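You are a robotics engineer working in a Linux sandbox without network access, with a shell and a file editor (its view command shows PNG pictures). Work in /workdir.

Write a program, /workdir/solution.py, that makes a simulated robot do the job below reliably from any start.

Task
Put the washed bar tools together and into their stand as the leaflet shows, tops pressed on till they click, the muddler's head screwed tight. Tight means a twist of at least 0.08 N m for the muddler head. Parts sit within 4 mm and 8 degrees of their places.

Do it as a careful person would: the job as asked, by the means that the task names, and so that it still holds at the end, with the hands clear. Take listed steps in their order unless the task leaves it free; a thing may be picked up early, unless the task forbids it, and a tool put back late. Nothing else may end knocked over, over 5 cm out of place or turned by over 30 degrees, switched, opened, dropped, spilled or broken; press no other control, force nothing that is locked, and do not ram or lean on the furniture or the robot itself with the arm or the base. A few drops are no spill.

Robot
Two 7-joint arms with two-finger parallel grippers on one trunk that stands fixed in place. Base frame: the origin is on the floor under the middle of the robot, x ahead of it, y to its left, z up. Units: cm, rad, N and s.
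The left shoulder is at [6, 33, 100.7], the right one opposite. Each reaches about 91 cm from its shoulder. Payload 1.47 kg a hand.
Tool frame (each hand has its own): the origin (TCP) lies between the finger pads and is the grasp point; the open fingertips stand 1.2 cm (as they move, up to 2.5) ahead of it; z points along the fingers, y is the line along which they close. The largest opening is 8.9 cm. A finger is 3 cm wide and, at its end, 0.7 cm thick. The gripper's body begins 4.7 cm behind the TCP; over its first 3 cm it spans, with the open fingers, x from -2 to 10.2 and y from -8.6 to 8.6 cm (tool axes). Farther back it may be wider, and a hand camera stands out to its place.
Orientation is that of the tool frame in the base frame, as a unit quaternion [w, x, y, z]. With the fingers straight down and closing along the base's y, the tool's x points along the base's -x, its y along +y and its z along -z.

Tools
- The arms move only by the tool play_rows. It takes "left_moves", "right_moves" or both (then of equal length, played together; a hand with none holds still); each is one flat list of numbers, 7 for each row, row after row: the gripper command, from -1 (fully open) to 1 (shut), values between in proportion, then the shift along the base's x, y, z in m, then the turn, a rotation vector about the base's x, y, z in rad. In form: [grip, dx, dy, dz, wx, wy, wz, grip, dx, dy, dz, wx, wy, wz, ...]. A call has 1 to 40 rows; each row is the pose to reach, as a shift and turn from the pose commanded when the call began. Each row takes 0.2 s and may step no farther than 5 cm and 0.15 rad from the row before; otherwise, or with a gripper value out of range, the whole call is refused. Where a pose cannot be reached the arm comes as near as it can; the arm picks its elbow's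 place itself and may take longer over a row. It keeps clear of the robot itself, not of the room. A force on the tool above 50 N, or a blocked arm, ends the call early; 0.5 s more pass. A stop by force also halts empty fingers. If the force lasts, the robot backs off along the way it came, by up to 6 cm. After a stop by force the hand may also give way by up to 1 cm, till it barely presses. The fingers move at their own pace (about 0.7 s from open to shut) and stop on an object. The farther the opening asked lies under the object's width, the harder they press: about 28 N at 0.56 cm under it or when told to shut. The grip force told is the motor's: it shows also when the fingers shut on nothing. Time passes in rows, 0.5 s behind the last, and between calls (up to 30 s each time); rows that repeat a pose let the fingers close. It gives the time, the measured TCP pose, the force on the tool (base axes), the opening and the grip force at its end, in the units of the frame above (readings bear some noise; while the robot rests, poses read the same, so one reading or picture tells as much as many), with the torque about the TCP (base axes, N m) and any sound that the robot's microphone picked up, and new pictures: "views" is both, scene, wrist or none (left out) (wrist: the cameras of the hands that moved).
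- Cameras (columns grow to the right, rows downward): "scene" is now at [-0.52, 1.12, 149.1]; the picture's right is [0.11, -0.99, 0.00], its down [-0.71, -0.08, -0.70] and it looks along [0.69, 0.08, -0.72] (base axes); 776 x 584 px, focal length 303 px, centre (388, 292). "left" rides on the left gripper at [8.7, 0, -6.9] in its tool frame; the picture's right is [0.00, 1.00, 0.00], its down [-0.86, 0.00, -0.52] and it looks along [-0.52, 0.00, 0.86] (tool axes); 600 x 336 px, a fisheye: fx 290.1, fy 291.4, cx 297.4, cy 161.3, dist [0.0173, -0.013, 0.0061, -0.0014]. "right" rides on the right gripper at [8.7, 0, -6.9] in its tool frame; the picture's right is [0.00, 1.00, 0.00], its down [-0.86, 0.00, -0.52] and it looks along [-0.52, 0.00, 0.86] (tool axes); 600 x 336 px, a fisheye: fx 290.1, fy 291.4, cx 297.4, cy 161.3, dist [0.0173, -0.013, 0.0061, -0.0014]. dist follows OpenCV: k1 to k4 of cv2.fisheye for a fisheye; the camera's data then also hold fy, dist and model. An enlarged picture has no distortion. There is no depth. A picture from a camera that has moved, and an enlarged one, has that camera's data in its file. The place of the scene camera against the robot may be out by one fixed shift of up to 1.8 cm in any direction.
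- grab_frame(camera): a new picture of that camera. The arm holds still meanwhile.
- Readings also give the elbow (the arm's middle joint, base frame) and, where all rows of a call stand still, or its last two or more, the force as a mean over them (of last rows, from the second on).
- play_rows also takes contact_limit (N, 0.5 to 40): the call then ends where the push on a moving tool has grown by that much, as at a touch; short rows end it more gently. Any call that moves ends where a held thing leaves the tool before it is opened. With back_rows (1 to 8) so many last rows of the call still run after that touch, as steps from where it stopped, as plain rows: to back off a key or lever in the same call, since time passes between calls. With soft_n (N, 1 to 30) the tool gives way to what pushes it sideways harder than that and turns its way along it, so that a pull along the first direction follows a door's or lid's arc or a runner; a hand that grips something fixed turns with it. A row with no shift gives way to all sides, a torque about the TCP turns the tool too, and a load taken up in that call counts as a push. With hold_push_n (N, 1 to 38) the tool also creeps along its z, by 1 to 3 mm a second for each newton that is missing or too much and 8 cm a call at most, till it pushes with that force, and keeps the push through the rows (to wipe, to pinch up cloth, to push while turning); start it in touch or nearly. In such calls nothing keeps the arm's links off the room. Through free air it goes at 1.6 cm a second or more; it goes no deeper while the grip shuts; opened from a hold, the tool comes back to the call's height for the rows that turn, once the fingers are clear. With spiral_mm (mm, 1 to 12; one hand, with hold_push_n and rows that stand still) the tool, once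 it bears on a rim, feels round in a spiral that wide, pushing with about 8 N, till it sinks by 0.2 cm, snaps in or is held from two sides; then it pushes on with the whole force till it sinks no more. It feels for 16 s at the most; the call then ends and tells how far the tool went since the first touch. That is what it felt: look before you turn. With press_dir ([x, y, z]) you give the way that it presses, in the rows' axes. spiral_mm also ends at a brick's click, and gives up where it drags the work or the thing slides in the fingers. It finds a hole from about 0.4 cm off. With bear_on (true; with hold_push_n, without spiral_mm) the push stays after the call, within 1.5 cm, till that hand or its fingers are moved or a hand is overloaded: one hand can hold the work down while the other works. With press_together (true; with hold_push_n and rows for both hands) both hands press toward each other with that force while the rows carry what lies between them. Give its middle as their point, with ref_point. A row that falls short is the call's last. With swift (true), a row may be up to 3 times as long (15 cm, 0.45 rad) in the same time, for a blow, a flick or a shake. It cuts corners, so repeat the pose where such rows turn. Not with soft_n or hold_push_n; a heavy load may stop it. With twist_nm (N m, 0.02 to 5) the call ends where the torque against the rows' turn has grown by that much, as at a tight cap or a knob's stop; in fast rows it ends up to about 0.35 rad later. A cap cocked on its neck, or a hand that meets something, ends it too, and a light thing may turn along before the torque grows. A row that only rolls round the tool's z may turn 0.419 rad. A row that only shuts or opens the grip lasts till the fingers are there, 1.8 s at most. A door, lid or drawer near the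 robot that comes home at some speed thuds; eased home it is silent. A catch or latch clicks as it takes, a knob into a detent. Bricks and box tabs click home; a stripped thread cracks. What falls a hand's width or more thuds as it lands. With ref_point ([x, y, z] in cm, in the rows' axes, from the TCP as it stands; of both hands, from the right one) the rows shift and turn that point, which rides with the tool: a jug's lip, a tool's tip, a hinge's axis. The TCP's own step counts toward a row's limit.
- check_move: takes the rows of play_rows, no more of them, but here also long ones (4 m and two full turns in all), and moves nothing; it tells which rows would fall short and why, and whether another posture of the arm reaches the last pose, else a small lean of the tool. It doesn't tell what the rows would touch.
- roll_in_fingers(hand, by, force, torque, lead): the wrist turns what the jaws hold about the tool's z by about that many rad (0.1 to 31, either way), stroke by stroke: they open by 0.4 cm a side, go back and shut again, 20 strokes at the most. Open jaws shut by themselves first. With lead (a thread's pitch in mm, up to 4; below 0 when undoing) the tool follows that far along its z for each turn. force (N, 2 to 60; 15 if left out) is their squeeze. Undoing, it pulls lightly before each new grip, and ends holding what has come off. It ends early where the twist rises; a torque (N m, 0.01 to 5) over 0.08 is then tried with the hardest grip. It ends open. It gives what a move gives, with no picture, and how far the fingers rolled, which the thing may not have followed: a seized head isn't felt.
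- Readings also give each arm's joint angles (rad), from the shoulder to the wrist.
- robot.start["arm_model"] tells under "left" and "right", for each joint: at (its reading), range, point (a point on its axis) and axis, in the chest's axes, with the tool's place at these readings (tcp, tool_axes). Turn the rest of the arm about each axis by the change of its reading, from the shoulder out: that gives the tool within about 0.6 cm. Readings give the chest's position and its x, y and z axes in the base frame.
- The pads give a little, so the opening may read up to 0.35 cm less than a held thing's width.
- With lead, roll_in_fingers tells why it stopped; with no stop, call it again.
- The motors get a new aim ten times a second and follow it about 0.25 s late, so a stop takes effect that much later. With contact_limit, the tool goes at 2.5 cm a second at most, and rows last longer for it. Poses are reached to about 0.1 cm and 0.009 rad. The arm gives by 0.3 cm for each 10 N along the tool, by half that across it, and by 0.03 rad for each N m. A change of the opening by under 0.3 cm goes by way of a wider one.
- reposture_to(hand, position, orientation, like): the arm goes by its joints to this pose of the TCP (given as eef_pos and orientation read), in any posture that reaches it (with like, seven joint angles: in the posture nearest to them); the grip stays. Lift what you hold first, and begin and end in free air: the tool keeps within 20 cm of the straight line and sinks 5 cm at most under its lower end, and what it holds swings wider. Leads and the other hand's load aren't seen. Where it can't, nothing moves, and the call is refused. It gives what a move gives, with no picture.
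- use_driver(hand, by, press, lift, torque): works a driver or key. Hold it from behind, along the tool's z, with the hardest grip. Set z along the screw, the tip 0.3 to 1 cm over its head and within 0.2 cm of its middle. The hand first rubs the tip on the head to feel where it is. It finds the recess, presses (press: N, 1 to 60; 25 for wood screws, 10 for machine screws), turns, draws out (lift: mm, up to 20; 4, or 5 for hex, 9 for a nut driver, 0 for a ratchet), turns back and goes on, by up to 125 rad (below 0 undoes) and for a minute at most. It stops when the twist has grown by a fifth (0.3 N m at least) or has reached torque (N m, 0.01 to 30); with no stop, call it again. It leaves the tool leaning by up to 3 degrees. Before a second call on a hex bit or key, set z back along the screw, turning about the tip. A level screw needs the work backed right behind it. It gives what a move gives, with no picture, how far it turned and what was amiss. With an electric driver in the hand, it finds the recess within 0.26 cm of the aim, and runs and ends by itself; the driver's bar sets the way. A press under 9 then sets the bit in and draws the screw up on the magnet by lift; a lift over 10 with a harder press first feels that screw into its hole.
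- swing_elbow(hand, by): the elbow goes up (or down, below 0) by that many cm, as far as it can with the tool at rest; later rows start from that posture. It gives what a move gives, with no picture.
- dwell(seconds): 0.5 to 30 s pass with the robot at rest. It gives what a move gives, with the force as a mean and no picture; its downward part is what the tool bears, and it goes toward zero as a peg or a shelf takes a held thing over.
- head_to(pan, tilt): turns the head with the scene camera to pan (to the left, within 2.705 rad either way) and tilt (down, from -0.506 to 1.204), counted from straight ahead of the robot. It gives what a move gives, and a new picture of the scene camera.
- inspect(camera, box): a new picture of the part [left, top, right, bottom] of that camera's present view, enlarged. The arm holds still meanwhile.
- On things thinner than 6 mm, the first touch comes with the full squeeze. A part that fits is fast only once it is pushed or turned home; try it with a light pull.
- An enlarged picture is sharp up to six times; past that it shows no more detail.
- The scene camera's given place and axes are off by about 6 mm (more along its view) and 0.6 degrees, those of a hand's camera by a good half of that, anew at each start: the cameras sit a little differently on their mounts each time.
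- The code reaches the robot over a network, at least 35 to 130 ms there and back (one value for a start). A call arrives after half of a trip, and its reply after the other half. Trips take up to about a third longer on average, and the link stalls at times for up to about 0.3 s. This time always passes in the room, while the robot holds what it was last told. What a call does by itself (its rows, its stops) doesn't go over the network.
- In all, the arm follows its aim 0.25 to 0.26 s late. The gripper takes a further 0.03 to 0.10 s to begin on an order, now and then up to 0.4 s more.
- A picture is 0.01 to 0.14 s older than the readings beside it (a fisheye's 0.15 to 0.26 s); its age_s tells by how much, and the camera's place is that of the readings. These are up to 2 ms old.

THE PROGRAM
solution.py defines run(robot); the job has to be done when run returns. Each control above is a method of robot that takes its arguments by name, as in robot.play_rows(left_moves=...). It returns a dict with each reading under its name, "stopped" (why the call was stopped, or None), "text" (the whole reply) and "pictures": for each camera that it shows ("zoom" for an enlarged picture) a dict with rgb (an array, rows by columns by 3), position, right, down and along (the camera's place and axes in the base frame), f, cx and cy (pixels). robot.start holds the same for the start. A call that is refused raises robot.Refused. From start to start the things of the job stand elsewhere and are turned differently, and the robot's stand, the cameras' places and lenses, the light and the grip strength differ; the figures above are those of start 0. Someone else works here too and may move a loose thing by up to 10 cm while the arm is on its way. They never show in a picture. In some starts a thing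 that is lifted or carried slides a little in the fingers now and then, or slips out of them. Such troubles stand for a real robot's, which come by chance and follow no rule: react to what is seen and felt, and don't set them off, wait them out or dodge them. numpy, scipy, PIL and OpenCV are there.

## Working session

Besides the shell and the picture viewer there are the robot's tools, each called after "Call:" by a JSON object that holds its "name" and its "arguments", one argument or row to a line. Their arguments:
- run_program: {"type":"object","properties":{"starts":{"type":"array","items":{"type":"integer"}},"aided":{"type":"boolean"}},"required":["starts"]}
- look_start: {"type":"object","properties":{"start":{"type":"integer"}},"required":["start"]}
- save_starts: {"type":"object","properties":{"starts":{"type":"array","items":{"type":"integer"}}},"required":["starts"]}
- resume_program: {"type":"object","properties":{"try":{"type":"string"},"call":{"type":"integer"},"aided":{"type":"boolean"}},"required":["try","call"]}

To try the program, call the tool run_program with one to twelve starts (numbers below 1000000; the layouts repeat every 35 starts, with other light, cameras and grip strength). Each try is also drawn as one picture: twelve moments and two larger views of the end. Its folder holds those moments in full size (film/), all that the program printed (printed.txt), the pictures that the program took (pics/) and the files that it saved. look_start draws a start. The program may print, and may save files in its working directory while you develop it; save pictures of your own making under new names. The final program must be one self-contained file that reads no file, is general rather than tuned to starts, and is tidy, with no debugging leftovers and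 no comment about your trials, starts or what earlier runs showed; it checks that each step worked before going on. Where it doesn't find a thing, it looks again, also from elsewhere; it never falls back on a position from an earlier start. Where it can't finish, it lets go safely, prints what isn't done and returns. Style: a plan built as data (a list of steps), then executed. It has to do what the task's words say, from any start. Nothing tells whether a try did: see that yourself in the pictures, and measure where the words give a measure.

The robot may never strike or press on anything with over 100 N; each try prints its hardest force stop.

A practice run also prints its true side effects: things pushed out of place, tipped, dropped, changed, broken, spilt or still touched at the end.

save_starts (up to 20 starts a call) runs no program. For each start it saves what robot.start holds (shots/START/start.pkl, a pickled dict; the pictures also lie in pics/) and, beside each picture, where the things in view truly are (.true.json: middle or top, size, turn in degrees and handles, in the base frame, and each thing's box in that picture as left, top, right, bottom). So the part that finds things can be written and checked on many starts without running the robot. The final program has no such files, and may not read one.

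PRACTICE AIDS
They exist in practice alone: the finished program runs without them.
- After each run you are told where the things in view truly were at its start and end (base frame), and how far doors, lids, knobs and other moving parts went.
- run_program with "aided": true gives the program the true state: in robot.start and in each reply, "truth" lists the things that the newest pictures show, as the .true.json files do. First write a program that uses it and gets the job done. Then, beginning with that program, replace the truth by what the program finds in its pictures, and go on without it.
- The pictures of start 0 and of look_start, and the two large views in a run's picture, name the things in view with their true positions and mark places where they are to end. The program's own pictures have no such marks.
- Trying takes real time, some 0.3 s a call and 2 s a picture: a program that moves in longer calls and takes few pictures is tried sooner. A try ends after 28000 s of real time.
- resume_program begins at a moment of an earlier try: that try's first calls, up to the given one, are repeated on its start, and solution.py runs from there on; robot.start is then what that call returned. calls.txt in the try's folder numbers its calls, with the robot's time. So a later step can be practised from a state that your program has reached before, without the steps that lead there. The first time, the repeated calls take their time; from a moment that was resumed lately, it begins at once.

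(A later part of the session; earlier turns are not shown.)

Call:
{"name": "run_program", "arguments": {
  "starts": [17,39,42,44,46,48,49,50,51,53],
  "aided": true
}}

```text
start 17: the program ran to its end; ended at 2113 s after 1072 calls; force stops 0; side effects: bt reamer on the floor; picture: runs/020_start17/film.png
truly, at the start (base frame, cm): brass shaker body middle [70.5, 21.7, 84.9], turned -98.0 degrees; bitters bottle middle [58.5, 11.4, 84.8], turned -102.0 degrees; wooden muddler handle middle [52.5, 12.2, 86.9], turned -111.0 degrees; large thimble measure middle [48.8, 6.8, 83.3], turned -20.0 degrees; small thimble measure middle [42.7, -14.1, 82.7], turned -174.0 degrees; brass stirrer middle [57.2, -29.0, 89.9], turned -90.0 degrees; brass stirrer middle [57.2, -36.0, 89.9], turned -90.0 degrees; cocktail pick middle [51.7, -29.1, 85.1], turned -90.0 degrees; cocktail pick middle [46.3, -29.1, 85.1], turned -90.0 degrees; cocktail pick middle [51.7, -36.1, 85.1], turned -90.0 degrees; cocktail pick middle [46.3, -36.1, 85.1], turned -90.0 degrees; julep strainer middle [63.2, -32.5, 87.6], turned -90.0 degrees; lemon reamer middle [58.7, -43.0, 86.3], turned 9.0 degrees; brass strainer top middle [44.9, 16.0, 82.5], turned -50.0 degrees; brass shaker cap middle [42.9, 6.6, 81.0], turned -96.0 degrees; muddler head middle [43.3, -20.4, 81.3], turned -102.0 degrees
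truly, at the end (base frame, cm): brass shaker body middle [59.7, -1.1, 85.7], turned -120.0 degrees; bitters bottle middle [56.2, -8.1, 85.6], turned -89.0 degrees; wooden muddler handle middle [56.1, -14.7, 87.7], turned -135.0 degrees; large thimble measure middle [51.0, 0.0, 84.1], turned -24.0 degrees; small thimble measure middle [50.5, -5.2, 83.5], turned -138.0 degrees; brass stirrer middle [62.2, -15.0, 90.1], turned -89.0 degrees; brass stirrer middle [62.2, -20.5, 90.1], turned -87.0 degrees; cocktail pick middle [49.9, -17.3, 85.3], turned -80.0 degrees; cocktail pick middle [50.1, -10.3, 85.3], turned -63.0 degrees; cocktail pick middle [50.2, -21.0, 85.3], turned 10.0 degrees; cocktail pick middle [49.9, -14.0, 85.3], turned -106.0 degrees; julep strainer middle [62.3, -8.3, 87.8], turned -90.0 degrees; brass strainer top middle [59.7, -1.1, 92.3], turned -71.0 degrees; brass shaker cap middle [59.7, -1.1, 94.5], turned -122.0 degrees; muddler head middle [56.1, -14.7, 94.7], turned -26.0 degrees; dasher top middle [56.2, -8.1, 91.3], turned -71.0 degrees
#101 the top left the fingers
#328 the reamer left the fingers
#1072 not done: put reamer

start 39: the program ran to its end; ended at 1433 s after 806 calls; force stops 0; side effects: none; picture: runs/020_start39/film.png
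truly, at the start (base frame, cm): brass shaker body middle [74.5, 14.0, 84.9], turned -12.0 degrees; bitters bottle middle [90.0, 25.0, 84.8], turned -139.0 degrees; wooden muddler handle middle [58.9, 11.2, 86.9], turned -94.0 degrees; large thimble measure middle [58.3, -7.9, 83.3], turned -138.0 degrees; small thimble measure middle [66.0, 26.9, 82.7], turned -75.0 degrees; brass stirrer middle [69.9, -26.4, 89.9], turned -91.0 degrees; brass stirrer middle [69.8, -33.4, 89.9], turned -91.0 degrees; cocktail pick middle [64.4, -26.4, 85.1], turned -91.0 degrees; cocktail pick middle [59.0, -26.3, 85.1], turned -91.0 degrees; cocktail pick middle [64.3, -33.4, 85.1], turned -91.0 degrees; cocktail pick middle [58.9, -33.3, 85.1], turned -91.0 degrees; julep strainer middle [75.8, -30.0, 87.6], turned -91.0 degrees; lemon reamer middle [66.6, -40.7, 86.3], turned 100.0 degrees; brass strainer top middle [60.4, 18.7, 82.5], turned -60.0 degrees; brass shaker cap middle [56.7, 6.4, 81.0], turned 94.0 degrees; muddler head middle [55.0, 29.3, 81.3], turned 160.0 degrees
truly, at the end (base frame, cm): brass shaker body middle [74.5, 4.0, 85.7], turned -20.0 degrees; bitters bottle middle [71.1, -3.3, 85.6], turned -168.0 degrees; wooden muddler handle middle [71.2, -9.5, 87.7], turned -135.0 degrees; large thimble measure middle [66.1, 5.0, 84.1], turned -132.0 degrees; small thimble measure middle [65.4, -0.1, 83.5], turned -62.0 degrees; brass stirrer middle [77.1, -10.1, 90.1], turned -89.0 degrees; brass stirrer middle [77.1, -15.5, 90.1], turned -89.0 degrees; cocktail pick middle [65.0, -12.6, 85.3], turned -15.0 degrees; cocktail pick middle [65.1, -5.2, 85.3], turned -70.0 degrees; cocktail pick middle [64.9, -15.9, 85.3], turned -143.0 degrees; cocktail pick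 middle [64.9, -8.9, 85.3], turned -154.0 degrees; julep strainer middle [77.3, -3.2, 87.8], turned -90.0 degrees; lemon reamer middle [71.2, -15.4, 87.1], turned 121.0 degrees; brass strainer top middle [74.5, 4.0, 92.3], turned -55.0 degrees; brass shaker cap middle [74.5, 4.0, 94.5], turned 23.0 degrees; muddler head middle [71.2, -9.5, 94.7], turned 116.0 degrees
#806 all done

start 42: the program ran to its end; ended at 1333 s after 741 calls; force stops 0; side effects: none; picture: runs/020_start42/film.png
truly, at the start (base frame, cm): brass shaker body middle [74.2, 26.6, 84.9], turned 96.0 degrees; bitters bottle middle [76.0, 7.6, 84.8], turned -66.0 degrees; wooden muddler handle middle [59.8, 10.7, 86.9], turned -92.0 degrees; large thimble measure middle [65.1, 15.2, 83.3], turned 168.0 degrees; small thimble measure middle [55.5, -10.9, 82.7], turned 57.0 degrees; brass stirrer middle [69.9, -30.5, 89.9], turned -91.0 degrees; brass stirrer middle [69.8, -37.5, 89.9], turned -91.0 degrees; cocktail pick middle [64.4, -30.5, 85.1], turned -91.0 degrees; cocktail pick middle [59.0, -30.4, 85.1], turned -91.0 degrees; cocktail pick middle [64.4, -37.5, 85.1], turned -91.0 degrees; cocktail pick middle [59.0, -37.4, 85.1], turned -91.0 degrees; julep strainer middle [75.9, -34.0, 87.6], turned -91.0 degrees; lemon reamer middle [56.2, -46.0, 86.3], turned -93.0 degrees; brass strainer top middle [52.5, 20.8, 82.5], turned 8.0 degrees; brass shaker cap middle [55.1, 4.5, 81.0], turned -66.0 degrees; muddler head middle [54.5, -24.8, 81.3], turned 20.0 degrees
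truly, at the end (base frame, cm): brass shaker body middle [74.5, -1.2, 85.7], turned 0.0 degrees; bitters bottle middle [71.1, -8.2, 85.6], turned -58.0 degrees; wooden muddler handle middle [71.1, -14.6, 87.7], turned -147.0 degrees; large thimble measure middle [66.0, 0.0, 84.1], turned 158.0 degrees; small thimble measure middle [65.5, -5.2, 83.5], turned 92.0 degrees; brass stirrer middle [77.2, -15.0, 90.1], turned -88.0 degrees; brass stirrer middle [77.2, -20.4, 90.1], turned -90.0 degrees; cocktail pick middle [64.8, -17.6, 85.3], turned -75.0 degrees; cocktail pick middle [64.9, -10.1, 85.3], turned -69.0 degrees; cocktail pick middle [64.9, -20.9, 85.3], turned -128.0 degrees; cocktail pick middle [64.8, -13.7, 85.3], turned -153.0 degrees; julep strainer middle [77.2, -8.3, 87.8], turned -90.0 degrees; lemon reamer middle [71.2, -20.4, 87.1], turned -68.0 degrees; brass strainer top middle [74.5, -1.2, 92.3], turned -4.0 degrees; brass shaker cap middle [74.5, -1.2, 94.5], turned -76.0 degrees; muddler head middle [71.1, -14.6, 94.7], turned 118.0 degrees
#55 no longer in place: red syrup
#106 no longer in place: handle
#216 no longer in place: small thimble
#741 all done

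start 44: the program ran to its end; ended at 1257 s after 710 calls; force stops 0; side effects: none; picture: runs/020_start44/film.png
truly, at the start (base frame, cm): brass shaker body middle [66.5, 37.6, 84.9], turned -174.0 degrees; bitters bottle middle [67.1, 28.2, 84.8], turned -100.0 degrees; wooden muddler handle middle [60.7, 21.3, 86.9], turned -103.0 degrees; large thimble measure middle [53.4, 2.3, 83.3], turned -19.0 degrees; small thimble measure middle [59.8, -29.3, 82.7], turned -90.0 degrees; brass stirrer middle [65.3, -12.2, 89.9], turned -88.0 degrees; brass stirrer middle [65.6, -19.2, 89.9], turned -88.0 degrees; cocktail pick middle [59.9, -12.5, 85.1], turned -88.0 degrees; cocktail pick middle [54.5, -12.8, 85.1], turned -88.0 degrees; cocktail pick middle [60.1, -19.5, 85.1], turned -88.0 degrees; cocktail pick middle [54.7, -19.8, 85.1], turned -88.0 degrees; julep strainer middle [71.5, -15.5, 87.6], turned -88.0 degrees; lemon reamer middle [71.2, -29.7, 86.3], turned 92.0 degrees; brass strainer top middle [51.5, 25.6, 82.5], turned 81.0 degrees; brass shaker cap middle [50.1, 38.4, 81.0], turned -66.0 degrees; muddler head middle [52.8, 14.6, 81.3], turned 123.0 degrees
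truly, at the end (base frame, cm): brass shaker body middle [69.6, 14.0, 85.7], turned 119.0 degrees; bitters bottle middle [66.2, 6.9, 85.6], turned -104.0 degrees; wooden muddler handle middle [66.2, 0.3, 87.7], turned -105.0 degrees; large thimble measure middle [61.1, 15.1, 84.1], turned -4.0 degrees; small thimble measure middle [60.4, 9.8, 83.5], turned -40.0 degrees; brass stirrer middle [72.2, 0.0, 90.1], turned -90.0 degrees; brass stirrer middle [72.2, -5.3, 90.1], turned -93.0 degrees; cocktail pick middle [60.2, -2.5, 85.3], turned -33.0 degrees; cocktail pick middle [59.9, 4.6, 85.3], turned -73.0 degrees; cocktail pick middle [60.1, -5.8, 85.3], turned -120.0 degrees; cocktail pick middle [60.2, 1.2, 85.3], turned -157.0 degrees; julep strainer middle [72.2, 6.8, 87.8], turned -90.0 degrees; lemon reamer middle [66.2, -5.4, 87.1], turned 114.0 degrees; brass strainer top middle [69.6, 14.0, 92.3], turned 73.0 degrees; brass shaker cap middle [69.6, 14.0, 94.5], turned -92.0 degrees; muddler head middle [66.2, 0.3, 94.7], turned 116.0 degrees
#710 all done

start 46: the program ran to its end; ended at 1273 s after 716 calls; force stops 0; side effects: none; picture: runs/020_start46/film.png
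truly, at the start (base frame, cm): brass shaker body middle [72.1, 41.3, 84.9], turned 13.0 degrees; bitters bottle middle [53.1, 24.1, 84.8], turned 48.0 degrees; wooden muddler handle middle [69.9, 31.6, 86.9], turned -93.0 degrees; large thimble measure middle [53.1, 14.1, 83.3], turned -120.0 degrees; small thimble measure middle [48.1, -0.3, 82.7], turned -114.0 degrees; brass stirrer middle [67.2, -9.0, 89.9], turned -90.0 degrees; brass stirrer middle [67.2, -16.0, 89.9], turned -90.0 degrees; cocktail pick middle [61.7, -9.1, 85.1], turned -90.0 degrees; cocktail pick middle [56.3, -9.1, 85.1], turned -90.0 degrees; cocktail pick middle [61.7, -16.1, 85.1], turned -90.0 degrees; cocktail pick middle [56.3, -16.1, 85.1], turned -90.0 degrees; julep strainer middle [73.2, -12.5, 87.6], turned -90.0 degrees; lemon reamer middle [57.4, -24.1, 86.3], turned -146.0 degrees; brass strainer top middle [58.8, 39.1, 82.5], turned -109.0 degrees; brass shaker cap middle [51.6, 30.9, 81.0], turned -165.0 degrees; muddler head middle [52.5, 6.2, 81.3], turned -177.0 degrees
truly, at the end (base frame, cm): brass shaker body middle [69.5, 18.9, 85.7], turned 8.0 degrees; bitters bottle middle [66.1, 11.8, 85.6], turned 54.0 degrees; wooden muddler handle middle [66.0, 5.5, 87.7], turned -103.0 degrees; large thimble measure middle [61.0, 20.1, 84.1], turned -112.0 degrees; small thimble measure middle [60.4, 14.9, 83.5], turned -95.0 degrees; brass stirrer middle [72.2, 5.0, 90.1], turned -90.0 degrees; brass stirrer middle [72.2, -0.4, 90.1], turned -91.0 degrees; cocktail pick middle [60.1, 2.5, 85.3], turned -93.0 degrees; cocktail pick middle [59.8, 9.7, 85.3], turned -72.0 degrees; cocktail pick middle [60.1, -0.8, 85.3], turned -108.0 degrees; cocktail pick middle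 [59.8, 6.3, 85.3], turned -156.0 degrees; julep strainer middle [72.1, 11.8, 87.8], turned -90.0 degrees; lemon reamer middle [66.0, -0.4, 87.1], turned -125.0 degrees; brass strainer top middle [69.5, 18.9, 92.3], turned -128.0 degrees; brass shaker cap middle [69.5, 18.9, 94.5], turned -130.0 degrees; muddler head middle [66.0, 5.5, 94.7], turned -128.0 degrees
#716 all done

start 48: the program ran to its end; ended at 1292 s after 745 calls; force stops 0; side effects: none; picture: runs/020_start48/film.png
truly, at the start (base frame, cm): brass shaker body middle [57.1, 14.8, 84.9], turned 5.0 degrees; bitters bottle middle [56.6, -8.5, 84.8], turned 89.0 degrees; wooden muddler handle middle [70.5, 15.8, 86.9], turned -83.0 degrees; large thimble measure middle [57.3, 6.6, 83.3], turned 171.0 degrees; small thimble measure middle [69.4, -39.0, 82.7], turned -20.0 degrees; brass stirrer middle [72.1, -24.9, 89.9], turned -89.0 degrees; brass stirrer middle [72.2, -31.9, 89.9], turned -89.0 degrees; cocktail pick middle [66.6, -25.1, 85.1], turned -89.0 degrees; cocktail pick middle [61.2, -25.3, 85.1], turned -89.0 degrees; cocktail pick middle [66.8, -32.1, 85.1], turned -89.0 degrees; cocktail pick middle [61.4, -32.3, 85.1], turned -89.0 degrees; julep strainer middle [78.2, -28.3, 87.6], turned -89.0 degrees; lemon reamer middle [56.9, -17.9, 86.3], turned -84.0 degrees; brass strainer top middle [56.4, 27.8, 82.5], turned 21.0 degrees; brass shaker cap middle [76.3, 16.6, 81.0], turned 26.0 degrees; muddler head middle [54.4, -1.9, 81.3], turned -152.0 degrees
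truly, at the end (base frame, cm): brass shaker body middle [74.6, 4.0, 85.7], turned 2.0 degrees; bitters bottle middle [71.2, -3.3, 85.6], turned 58.0 degrees; wooden muddler handle middle [71.1, -9.5, 87.7], turned -130.0 degrees; large thimble measure middle [66.0, 5.1, 84.1], turned 172.0 degrees; small thimble measure middle [65.3, -0.1, 83.5], turned 14.0 degrees; brass stirrer middle [77.2, -10.1, 90.1], turned -90.0 degrees; brass stirrer middle [77.2, -15.4, 90.1], turned -91.0 degrees; cocktail pick middle [65.0, -12.6, 85.3], turned -14.0 degrees; cocktail pick middle [65.1, -5.1, 85.3], turned -71.0 degrees; cocktail pick middle [65.0, -16.2, 85.3], turned -142.0 degrees; cocktail pick middle [65.2, -8.9, 85.3], turned -153.0 degrees; julep strainer middle [77.2, -3.2, 87.8], turned -90.0 degrees; lemon reamer middle [71.1, -15.3, 87.1], turned -86.0 degrees; brass strainer top middle [74.6, 4.0, 92.3], turned -10.0 degrees; brass shaker cap middle [74.6, 4.0, 94.5], turned 18.0 degrees; muddler head middle [71.1, -9.5, 94.7], turned -164.0 degrees
#158 the cap is not where it was
#745 all done

start 49: the program ran to its end; ended at 1337 s after 775 calls; force stops 0; side effects: none; picture: runs/020_start49/film.png
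truly, at the start (base frame, cm): brass shaker body middle [73.1, 39.3, 84.9], turned -69.0 degrees; bitters bottle middle [65.9, 24.3, 84.8], turned 81.0 degrees; wooden muddler handle middle [52.0, 22.9, 86.9], turned -52.0 degrees; large thimble measure middle [48.5, -1.8, 83.3], turned 172.0 degrees; small thimble measure middle [42.4, -0.7, 82.7], turned -5.0 degrees; brass stirrer middle [62.2, -14.0, 89.9], turned -90.0 degrees; brass stirrer middle [62.2, -21.0, 89.9], turned -90.0 degrees; cocktail pick middle [56.7, -14.1, 85.1], turned -90.0 degrees; cocktail pick middle [51.3, -14.1, 85.1], turned -90.0 degrees; cocktail pick middle [56.7, -21.1, 85.1], turned -90.0 degrees; cocktail pick middle [51.3, -21.1, 85.1], turned -90.0 degrees; julep strainer middle [68.2, -17.5, 87.6], turned -90.0 degrees; lemon reamer middle [52.2, -27.7, 86.3], turned 80.0 degrees; brass strainer top middle [56.4, 37.6, 82.5], turned 177.0 degrees; brass shaker cap middle [47.0, 5.2, 81.0], turned 0.0 degrees; muddler head middle [45.0, 24.0, 81.3], turned -156.0 degrees
truly, at the end (base frame, cm): brass shaker body middle [64.5, 14.0, 85.7], turned -94.0 degrees; bitters bottle middle [61.2, 6.8, 85.6], turned 79.0 degrees; wooden muddler handle middle [61.1, 0.4, 87.7], turned -57.0 degrees; large thimble measure middle [56.1, 15.0, 84.1], turned -168.0 degrees; small thimble measure middle [55.5, 9.8, 83.5], turned 103.0 degrees; brass stirrer middle [67.2, 0.1, 90.1], turned -92.0 degrees; brass stirrer middle [67.3, -4.9, 90.2], turned -87.0 degrees; cocktail pick middle [54.8, -2.3, 85.3], turned -93.0 degrees; cocktail pick middle [55.1, 5.0, 85.3], turned -72.0 degrees; cocktail pick middle [55.2, -6.2, 85.3], turned -12.0 degrees; cocktail pick middle [55.0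, 1.3, 85.3], turned -157.0 degrees; julep strainer middle [67.1, 6.7, 87.8], turned -90.0 degrees; lemon reamer middle [61.2, -5.5, 87.1], turned 100.0 degrees; brass strainer top middle [64.5, 14.0, 92.3], turned 93.0 degrees; brass shaker cap middle [64.5, 14.0, 94.5], turned 31.0 degrees; muddler head middle [61.1, 0.4, 94.7], turned -176.0 degrees
#775 all done

start 50: the program ran to its end; ended at 1248 s after 713 calls; force stops 0; side effects: none; picture: runs/020_start50/film.png
truly, at the start (base frame, cm): brass shaker body middle [58.0, 26.2, 84.9], turned -92.0 degrees; bitters bottle middle [66.5, 37.8, 84.8], turned -111.0 degrees; wooden muddler handle middle [51.0, 23.2, 86.9], turned -89.0 degrees; large thimble measure middle [42.3, -4.2, 83.3], turned -92.0 degrees; small thimble measure middle [39.5, 14.4, 82.7], turned 56.0 degrees; brass stirrer middle [55.7, -13.2, 89.9], turned -96.0 degrees; brass stirrer middle [55.1, -20.2, 89.9], turned -96.0 degrees; cocktail pick middle [50.3, -12.8, 85.1], turned -96.0 degrees; cocktail pick middle [44.9, -12.3, 85.1], turned -96.0 degrees; cocktail pick middle [49.6, -19.8, 85.1], turned -96.0 degrees; cocktail pick middle [44.2, -19.2, 85.1], turned -96.0 degrees; julep strainer middle [61.4, -17.3, 87.6], turned -96.0 degrees; lemon reamer middle [58.6, -27.5, 86.3], turned 127.0 degrees; brass strainer top middle [55.6, 35.9, 82.5], turned -53.0 degrees; brass shaker cap middle [40.3, 26.4, 81.0], turned -122.0 degrees; muddler head middle [48.1, 35.9, 81.3], turned -168.0 degrees
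truly, at the end (base frame, cm): brass shaker body middle [59.5, 13.9, 85.7], turned -12.0 degrees; bitters bottle middle [56.2, 6.8, 85.6], turned -128.0 degrees; wooden muddler handle middle [56.1, 0.5, 87.7], turned -95.0 degrees; large thimble measure middle [50.9, 15.0, 84.1], turned -68.0 degrees; small thimble measure middle [50.3, 9.7, 83.5], turned 4.0 degrees; brass stirrer middle [62.1, 0.1, 90.1], turned -85.0 degrees; brass stirrer middle [62.2, -5.3, 90.1], turned -92.0 degrees; cocktail pick middle [50.2, -2.2, 85.3], turned -103.0 degrees; cocktail pick middle [49.9, 4.7, 85.3], turned -81.0 degrees; cocktail pick middle [50.2, -6.2, 85.3], turned -34.0 degrees; cocktail pick middle [49.9, 1.3, 85.3], turned -167.0 degrees; julep strainer middle [62.2, 6.9, 87.8], turned -90.0 degrees; lemon reamer middle [56.2, -5.5, 87.1], turned 150.0 degrees; brass strainer top middle [59.5, 13.9, 92.3], turned -104.0 degrees; brass shaker cap middle [59.5, 13.9, 94.5], turned -127.0 degrees; muddler head middle [56.1, 0.5, 95.0], turned 155.0 degrees
#445 there is no clear way to the handle
#447 there is no clear way to the handle
#449 there is no clear way to the handle
#451 there is no clear way to the handle
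#453 there is no clear way to the handle
#455 there is no clear way to the handle
#504 the small thimble left the fingers
#689 the two hands find no room at the muddler
#701 the two hands find no room at the muddler
#713 not done: screw head

start 51: the program ran to its end; ended at 1292 s after 742 calls; force stops 0; side effects: none; picture: runs/020_start51/film.png
truly, at the start (base frame, cm): brass shaker body middle [67.9, 31.0, 84.9], turned 33.0 degrees; bitters bottle middle [63.6, 21.0, 84.8], turned -170.0 degrees; wooden muddler handle middle [56.4, 21.4, 86.9], turned -122.0 degrees; large thimble measure middle [48.3, 1.5, 83.3], turned 179.0 degrees; small thimble measure middle [47.3, -14.2, 82.7], turned -84.0 degrees; brass stirrer middle [59.9, -22.1, 89.9], turned -83.0 degrees; brass stirrer middle [60.7, -29.1, 89.9], turned -83.0 degrees; cocktail pick middle [54.4, -22.9, 85.1], turned -83.0 degrees; cocktail pick middle [49.1, -23.6, 85.1], turned -83.0 degrees; cocktail pick middle [55.3, -29.8, 85.1], turned -83.0 degrees; cocktail pick middle [50.0, -30.5, 85.1], turned -83.0 degrees; julep strainer middle [66.2, -24.8, 87.6], turned -83.0 degrees; lemon reamer middle [47.9, -7.1, 86.3], turned 40.0 degrees; brass strainer top middle [57.7, 28.7, 82.5], turned 7.0 degrees; brass shaker cap middle [45.1, 7.0, 81.0], turned -16.0 degrees; muddler head middle [49.0, 20.1, 81.3], turned -86.0 degrees
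truly, at the end (base frame, cm): brass shaker body middle [64.6, 8.9, 85.7], turned 12.0 degrees; bitters bottle middle [61.2, 1.9, 85.6], turned -173.0 degrees; wooden muddler handle middle [61.1, -4.7, 87.7], turned -177.0 degrees; large thimble measure middle [55.9, 9.9, 84.1], turned -169.0 degrees; small thimble measure middle [55.3, 4.9, 83.5], turned 25.0 degrees; brass stirrer middle [67.1, -4.9, 90.1], turned -90.0 degrees; brass stirrer middle [67.1, -10.3, 90.1], turned -90.0 degrees; cocktail pick middle [55.2, -7.6, 85.3], turned -71.0 degrees; cocktail pick middle [54.9, -0.3, 85.3], turned -59.0 degrees; cocktail pick middle [55.1, -10.8, 85.3], turned -146.0 degrees; cocktail pick middle [54.8, -3.8, 85.3], turned -138.0 degrees; julep strainer middle [67.2, 1.9, 87.8], turned -91.0 degrees; lemon reamer middle [61.2, -10.5, 87.1], turned 31.0 degrees; brass strainer top middle [64.6, 8.9, 92.3], turned 19.0 degrees; brass shaker cap middle [64.6, 8.9, 94.5], turned -5.0 degrees; muddler head middle [61.1, -4.7, 94.7], turned -107.0 degrees
#742 all done

start 53: the program ran to its end; ended at 1369 s after 778 calls; force stops 0; side effects: none; picture: runs/020_start53/film.png
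truly, at the start (base frame, cm): brass shaker body middle [70.2, 24.4, 84.9], turned 128.0 degrees; bitters bottle middle [51.3, 25.7, 84.8], turned -118.0 degrees; wooden muddler handle middle [61.4, 12.8, 86.9], turned -74.0 degrees; large thimble measure middle [51.3, -13.3, 83.3], turned 14.0 degrees; small thimble measure middle [49.0, -7.3, 82.7], turned -117.0 degrees; brass stirrer middle [65.7, -26.8, 89.9], turned -88.0 degrees; brass stirrer middle [66.0, -33.8, 89.9], turned -88.0 degrees; cocktail pick middle [60.2, -27.1, 85.1], turned -88.0 degrees; cocktail pick middle [54.8, -27.4, 85.1], turned -88.0 degrees; cocktail pick middle [60.5, -34.1, 85.1], turned -88.0 degrees; cocktail pick middle [55.1, -34.4, 85.1], turned -88.0 degrees; julep strainer middle [71.9, -30.1, 87.6], turned -88.0 degrees; lemon reamer middle [53.7, -42.8, 86.3], turned -75.0 degrees; brass strainer top middle [53.1, 17.0, 82.5], turned -62.0 degrees; brass shaker cap middle [67.4, 11.9, 81.0], turned 96.0 degrees; muddler head middle [52.8, 5.1, 81.3], turned 100.0 degrees
truly, at the end (base frame, cm): brass shaker body middle [69.6, -1.1, 85.7], turned 29.0 degrees; bitters bottle middle [66.1, -8.4, 85.6], turned 171.0 degrees; wooden muddler handle middle [66.1, -14.6, 87.7], turned -136.0 degrees; large thimble measure middle [61.0, 0.1, 84.1], turned 31.0 degrees; small thimble measure middle [60.4, -5.2, 83.5], turned -88.0 degrees; brass stirrer middle [72.2, -15.0, 90.1], turned -91.0 degrees; brass stirrer middle [72.1, -20.4, 90.1], turned -91.0 degrees; cocktail pick middle [59.9, -17.6, 85.3], turned -32.0 degrees; cocktail pick middle [59.9, -10.4, 85.3], turned -68.0 degrees; cocktail pick middle [60.1, -21.0, 85.3], turned -129.0 degrees; cocktail pick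 middle [60.1, -14.0, 85.3], turned -135.0 degrees; julep strainer middle [72.3, -8.3, 87.8], turned -94.0 degrees; lemon reamer middle [66.1, -20.4, 87.1], turned -51.0 degrees; brass strainer top middle [69.6, -1.1, 92.3], turned -59.0 degrees; brass shaker cap middle [69.6, -1.1, 94.5], turned 177.0 degrees; muddler head middle [66.1, -14.6, 94.7], turned 75.0 degrees
#778 all done
```

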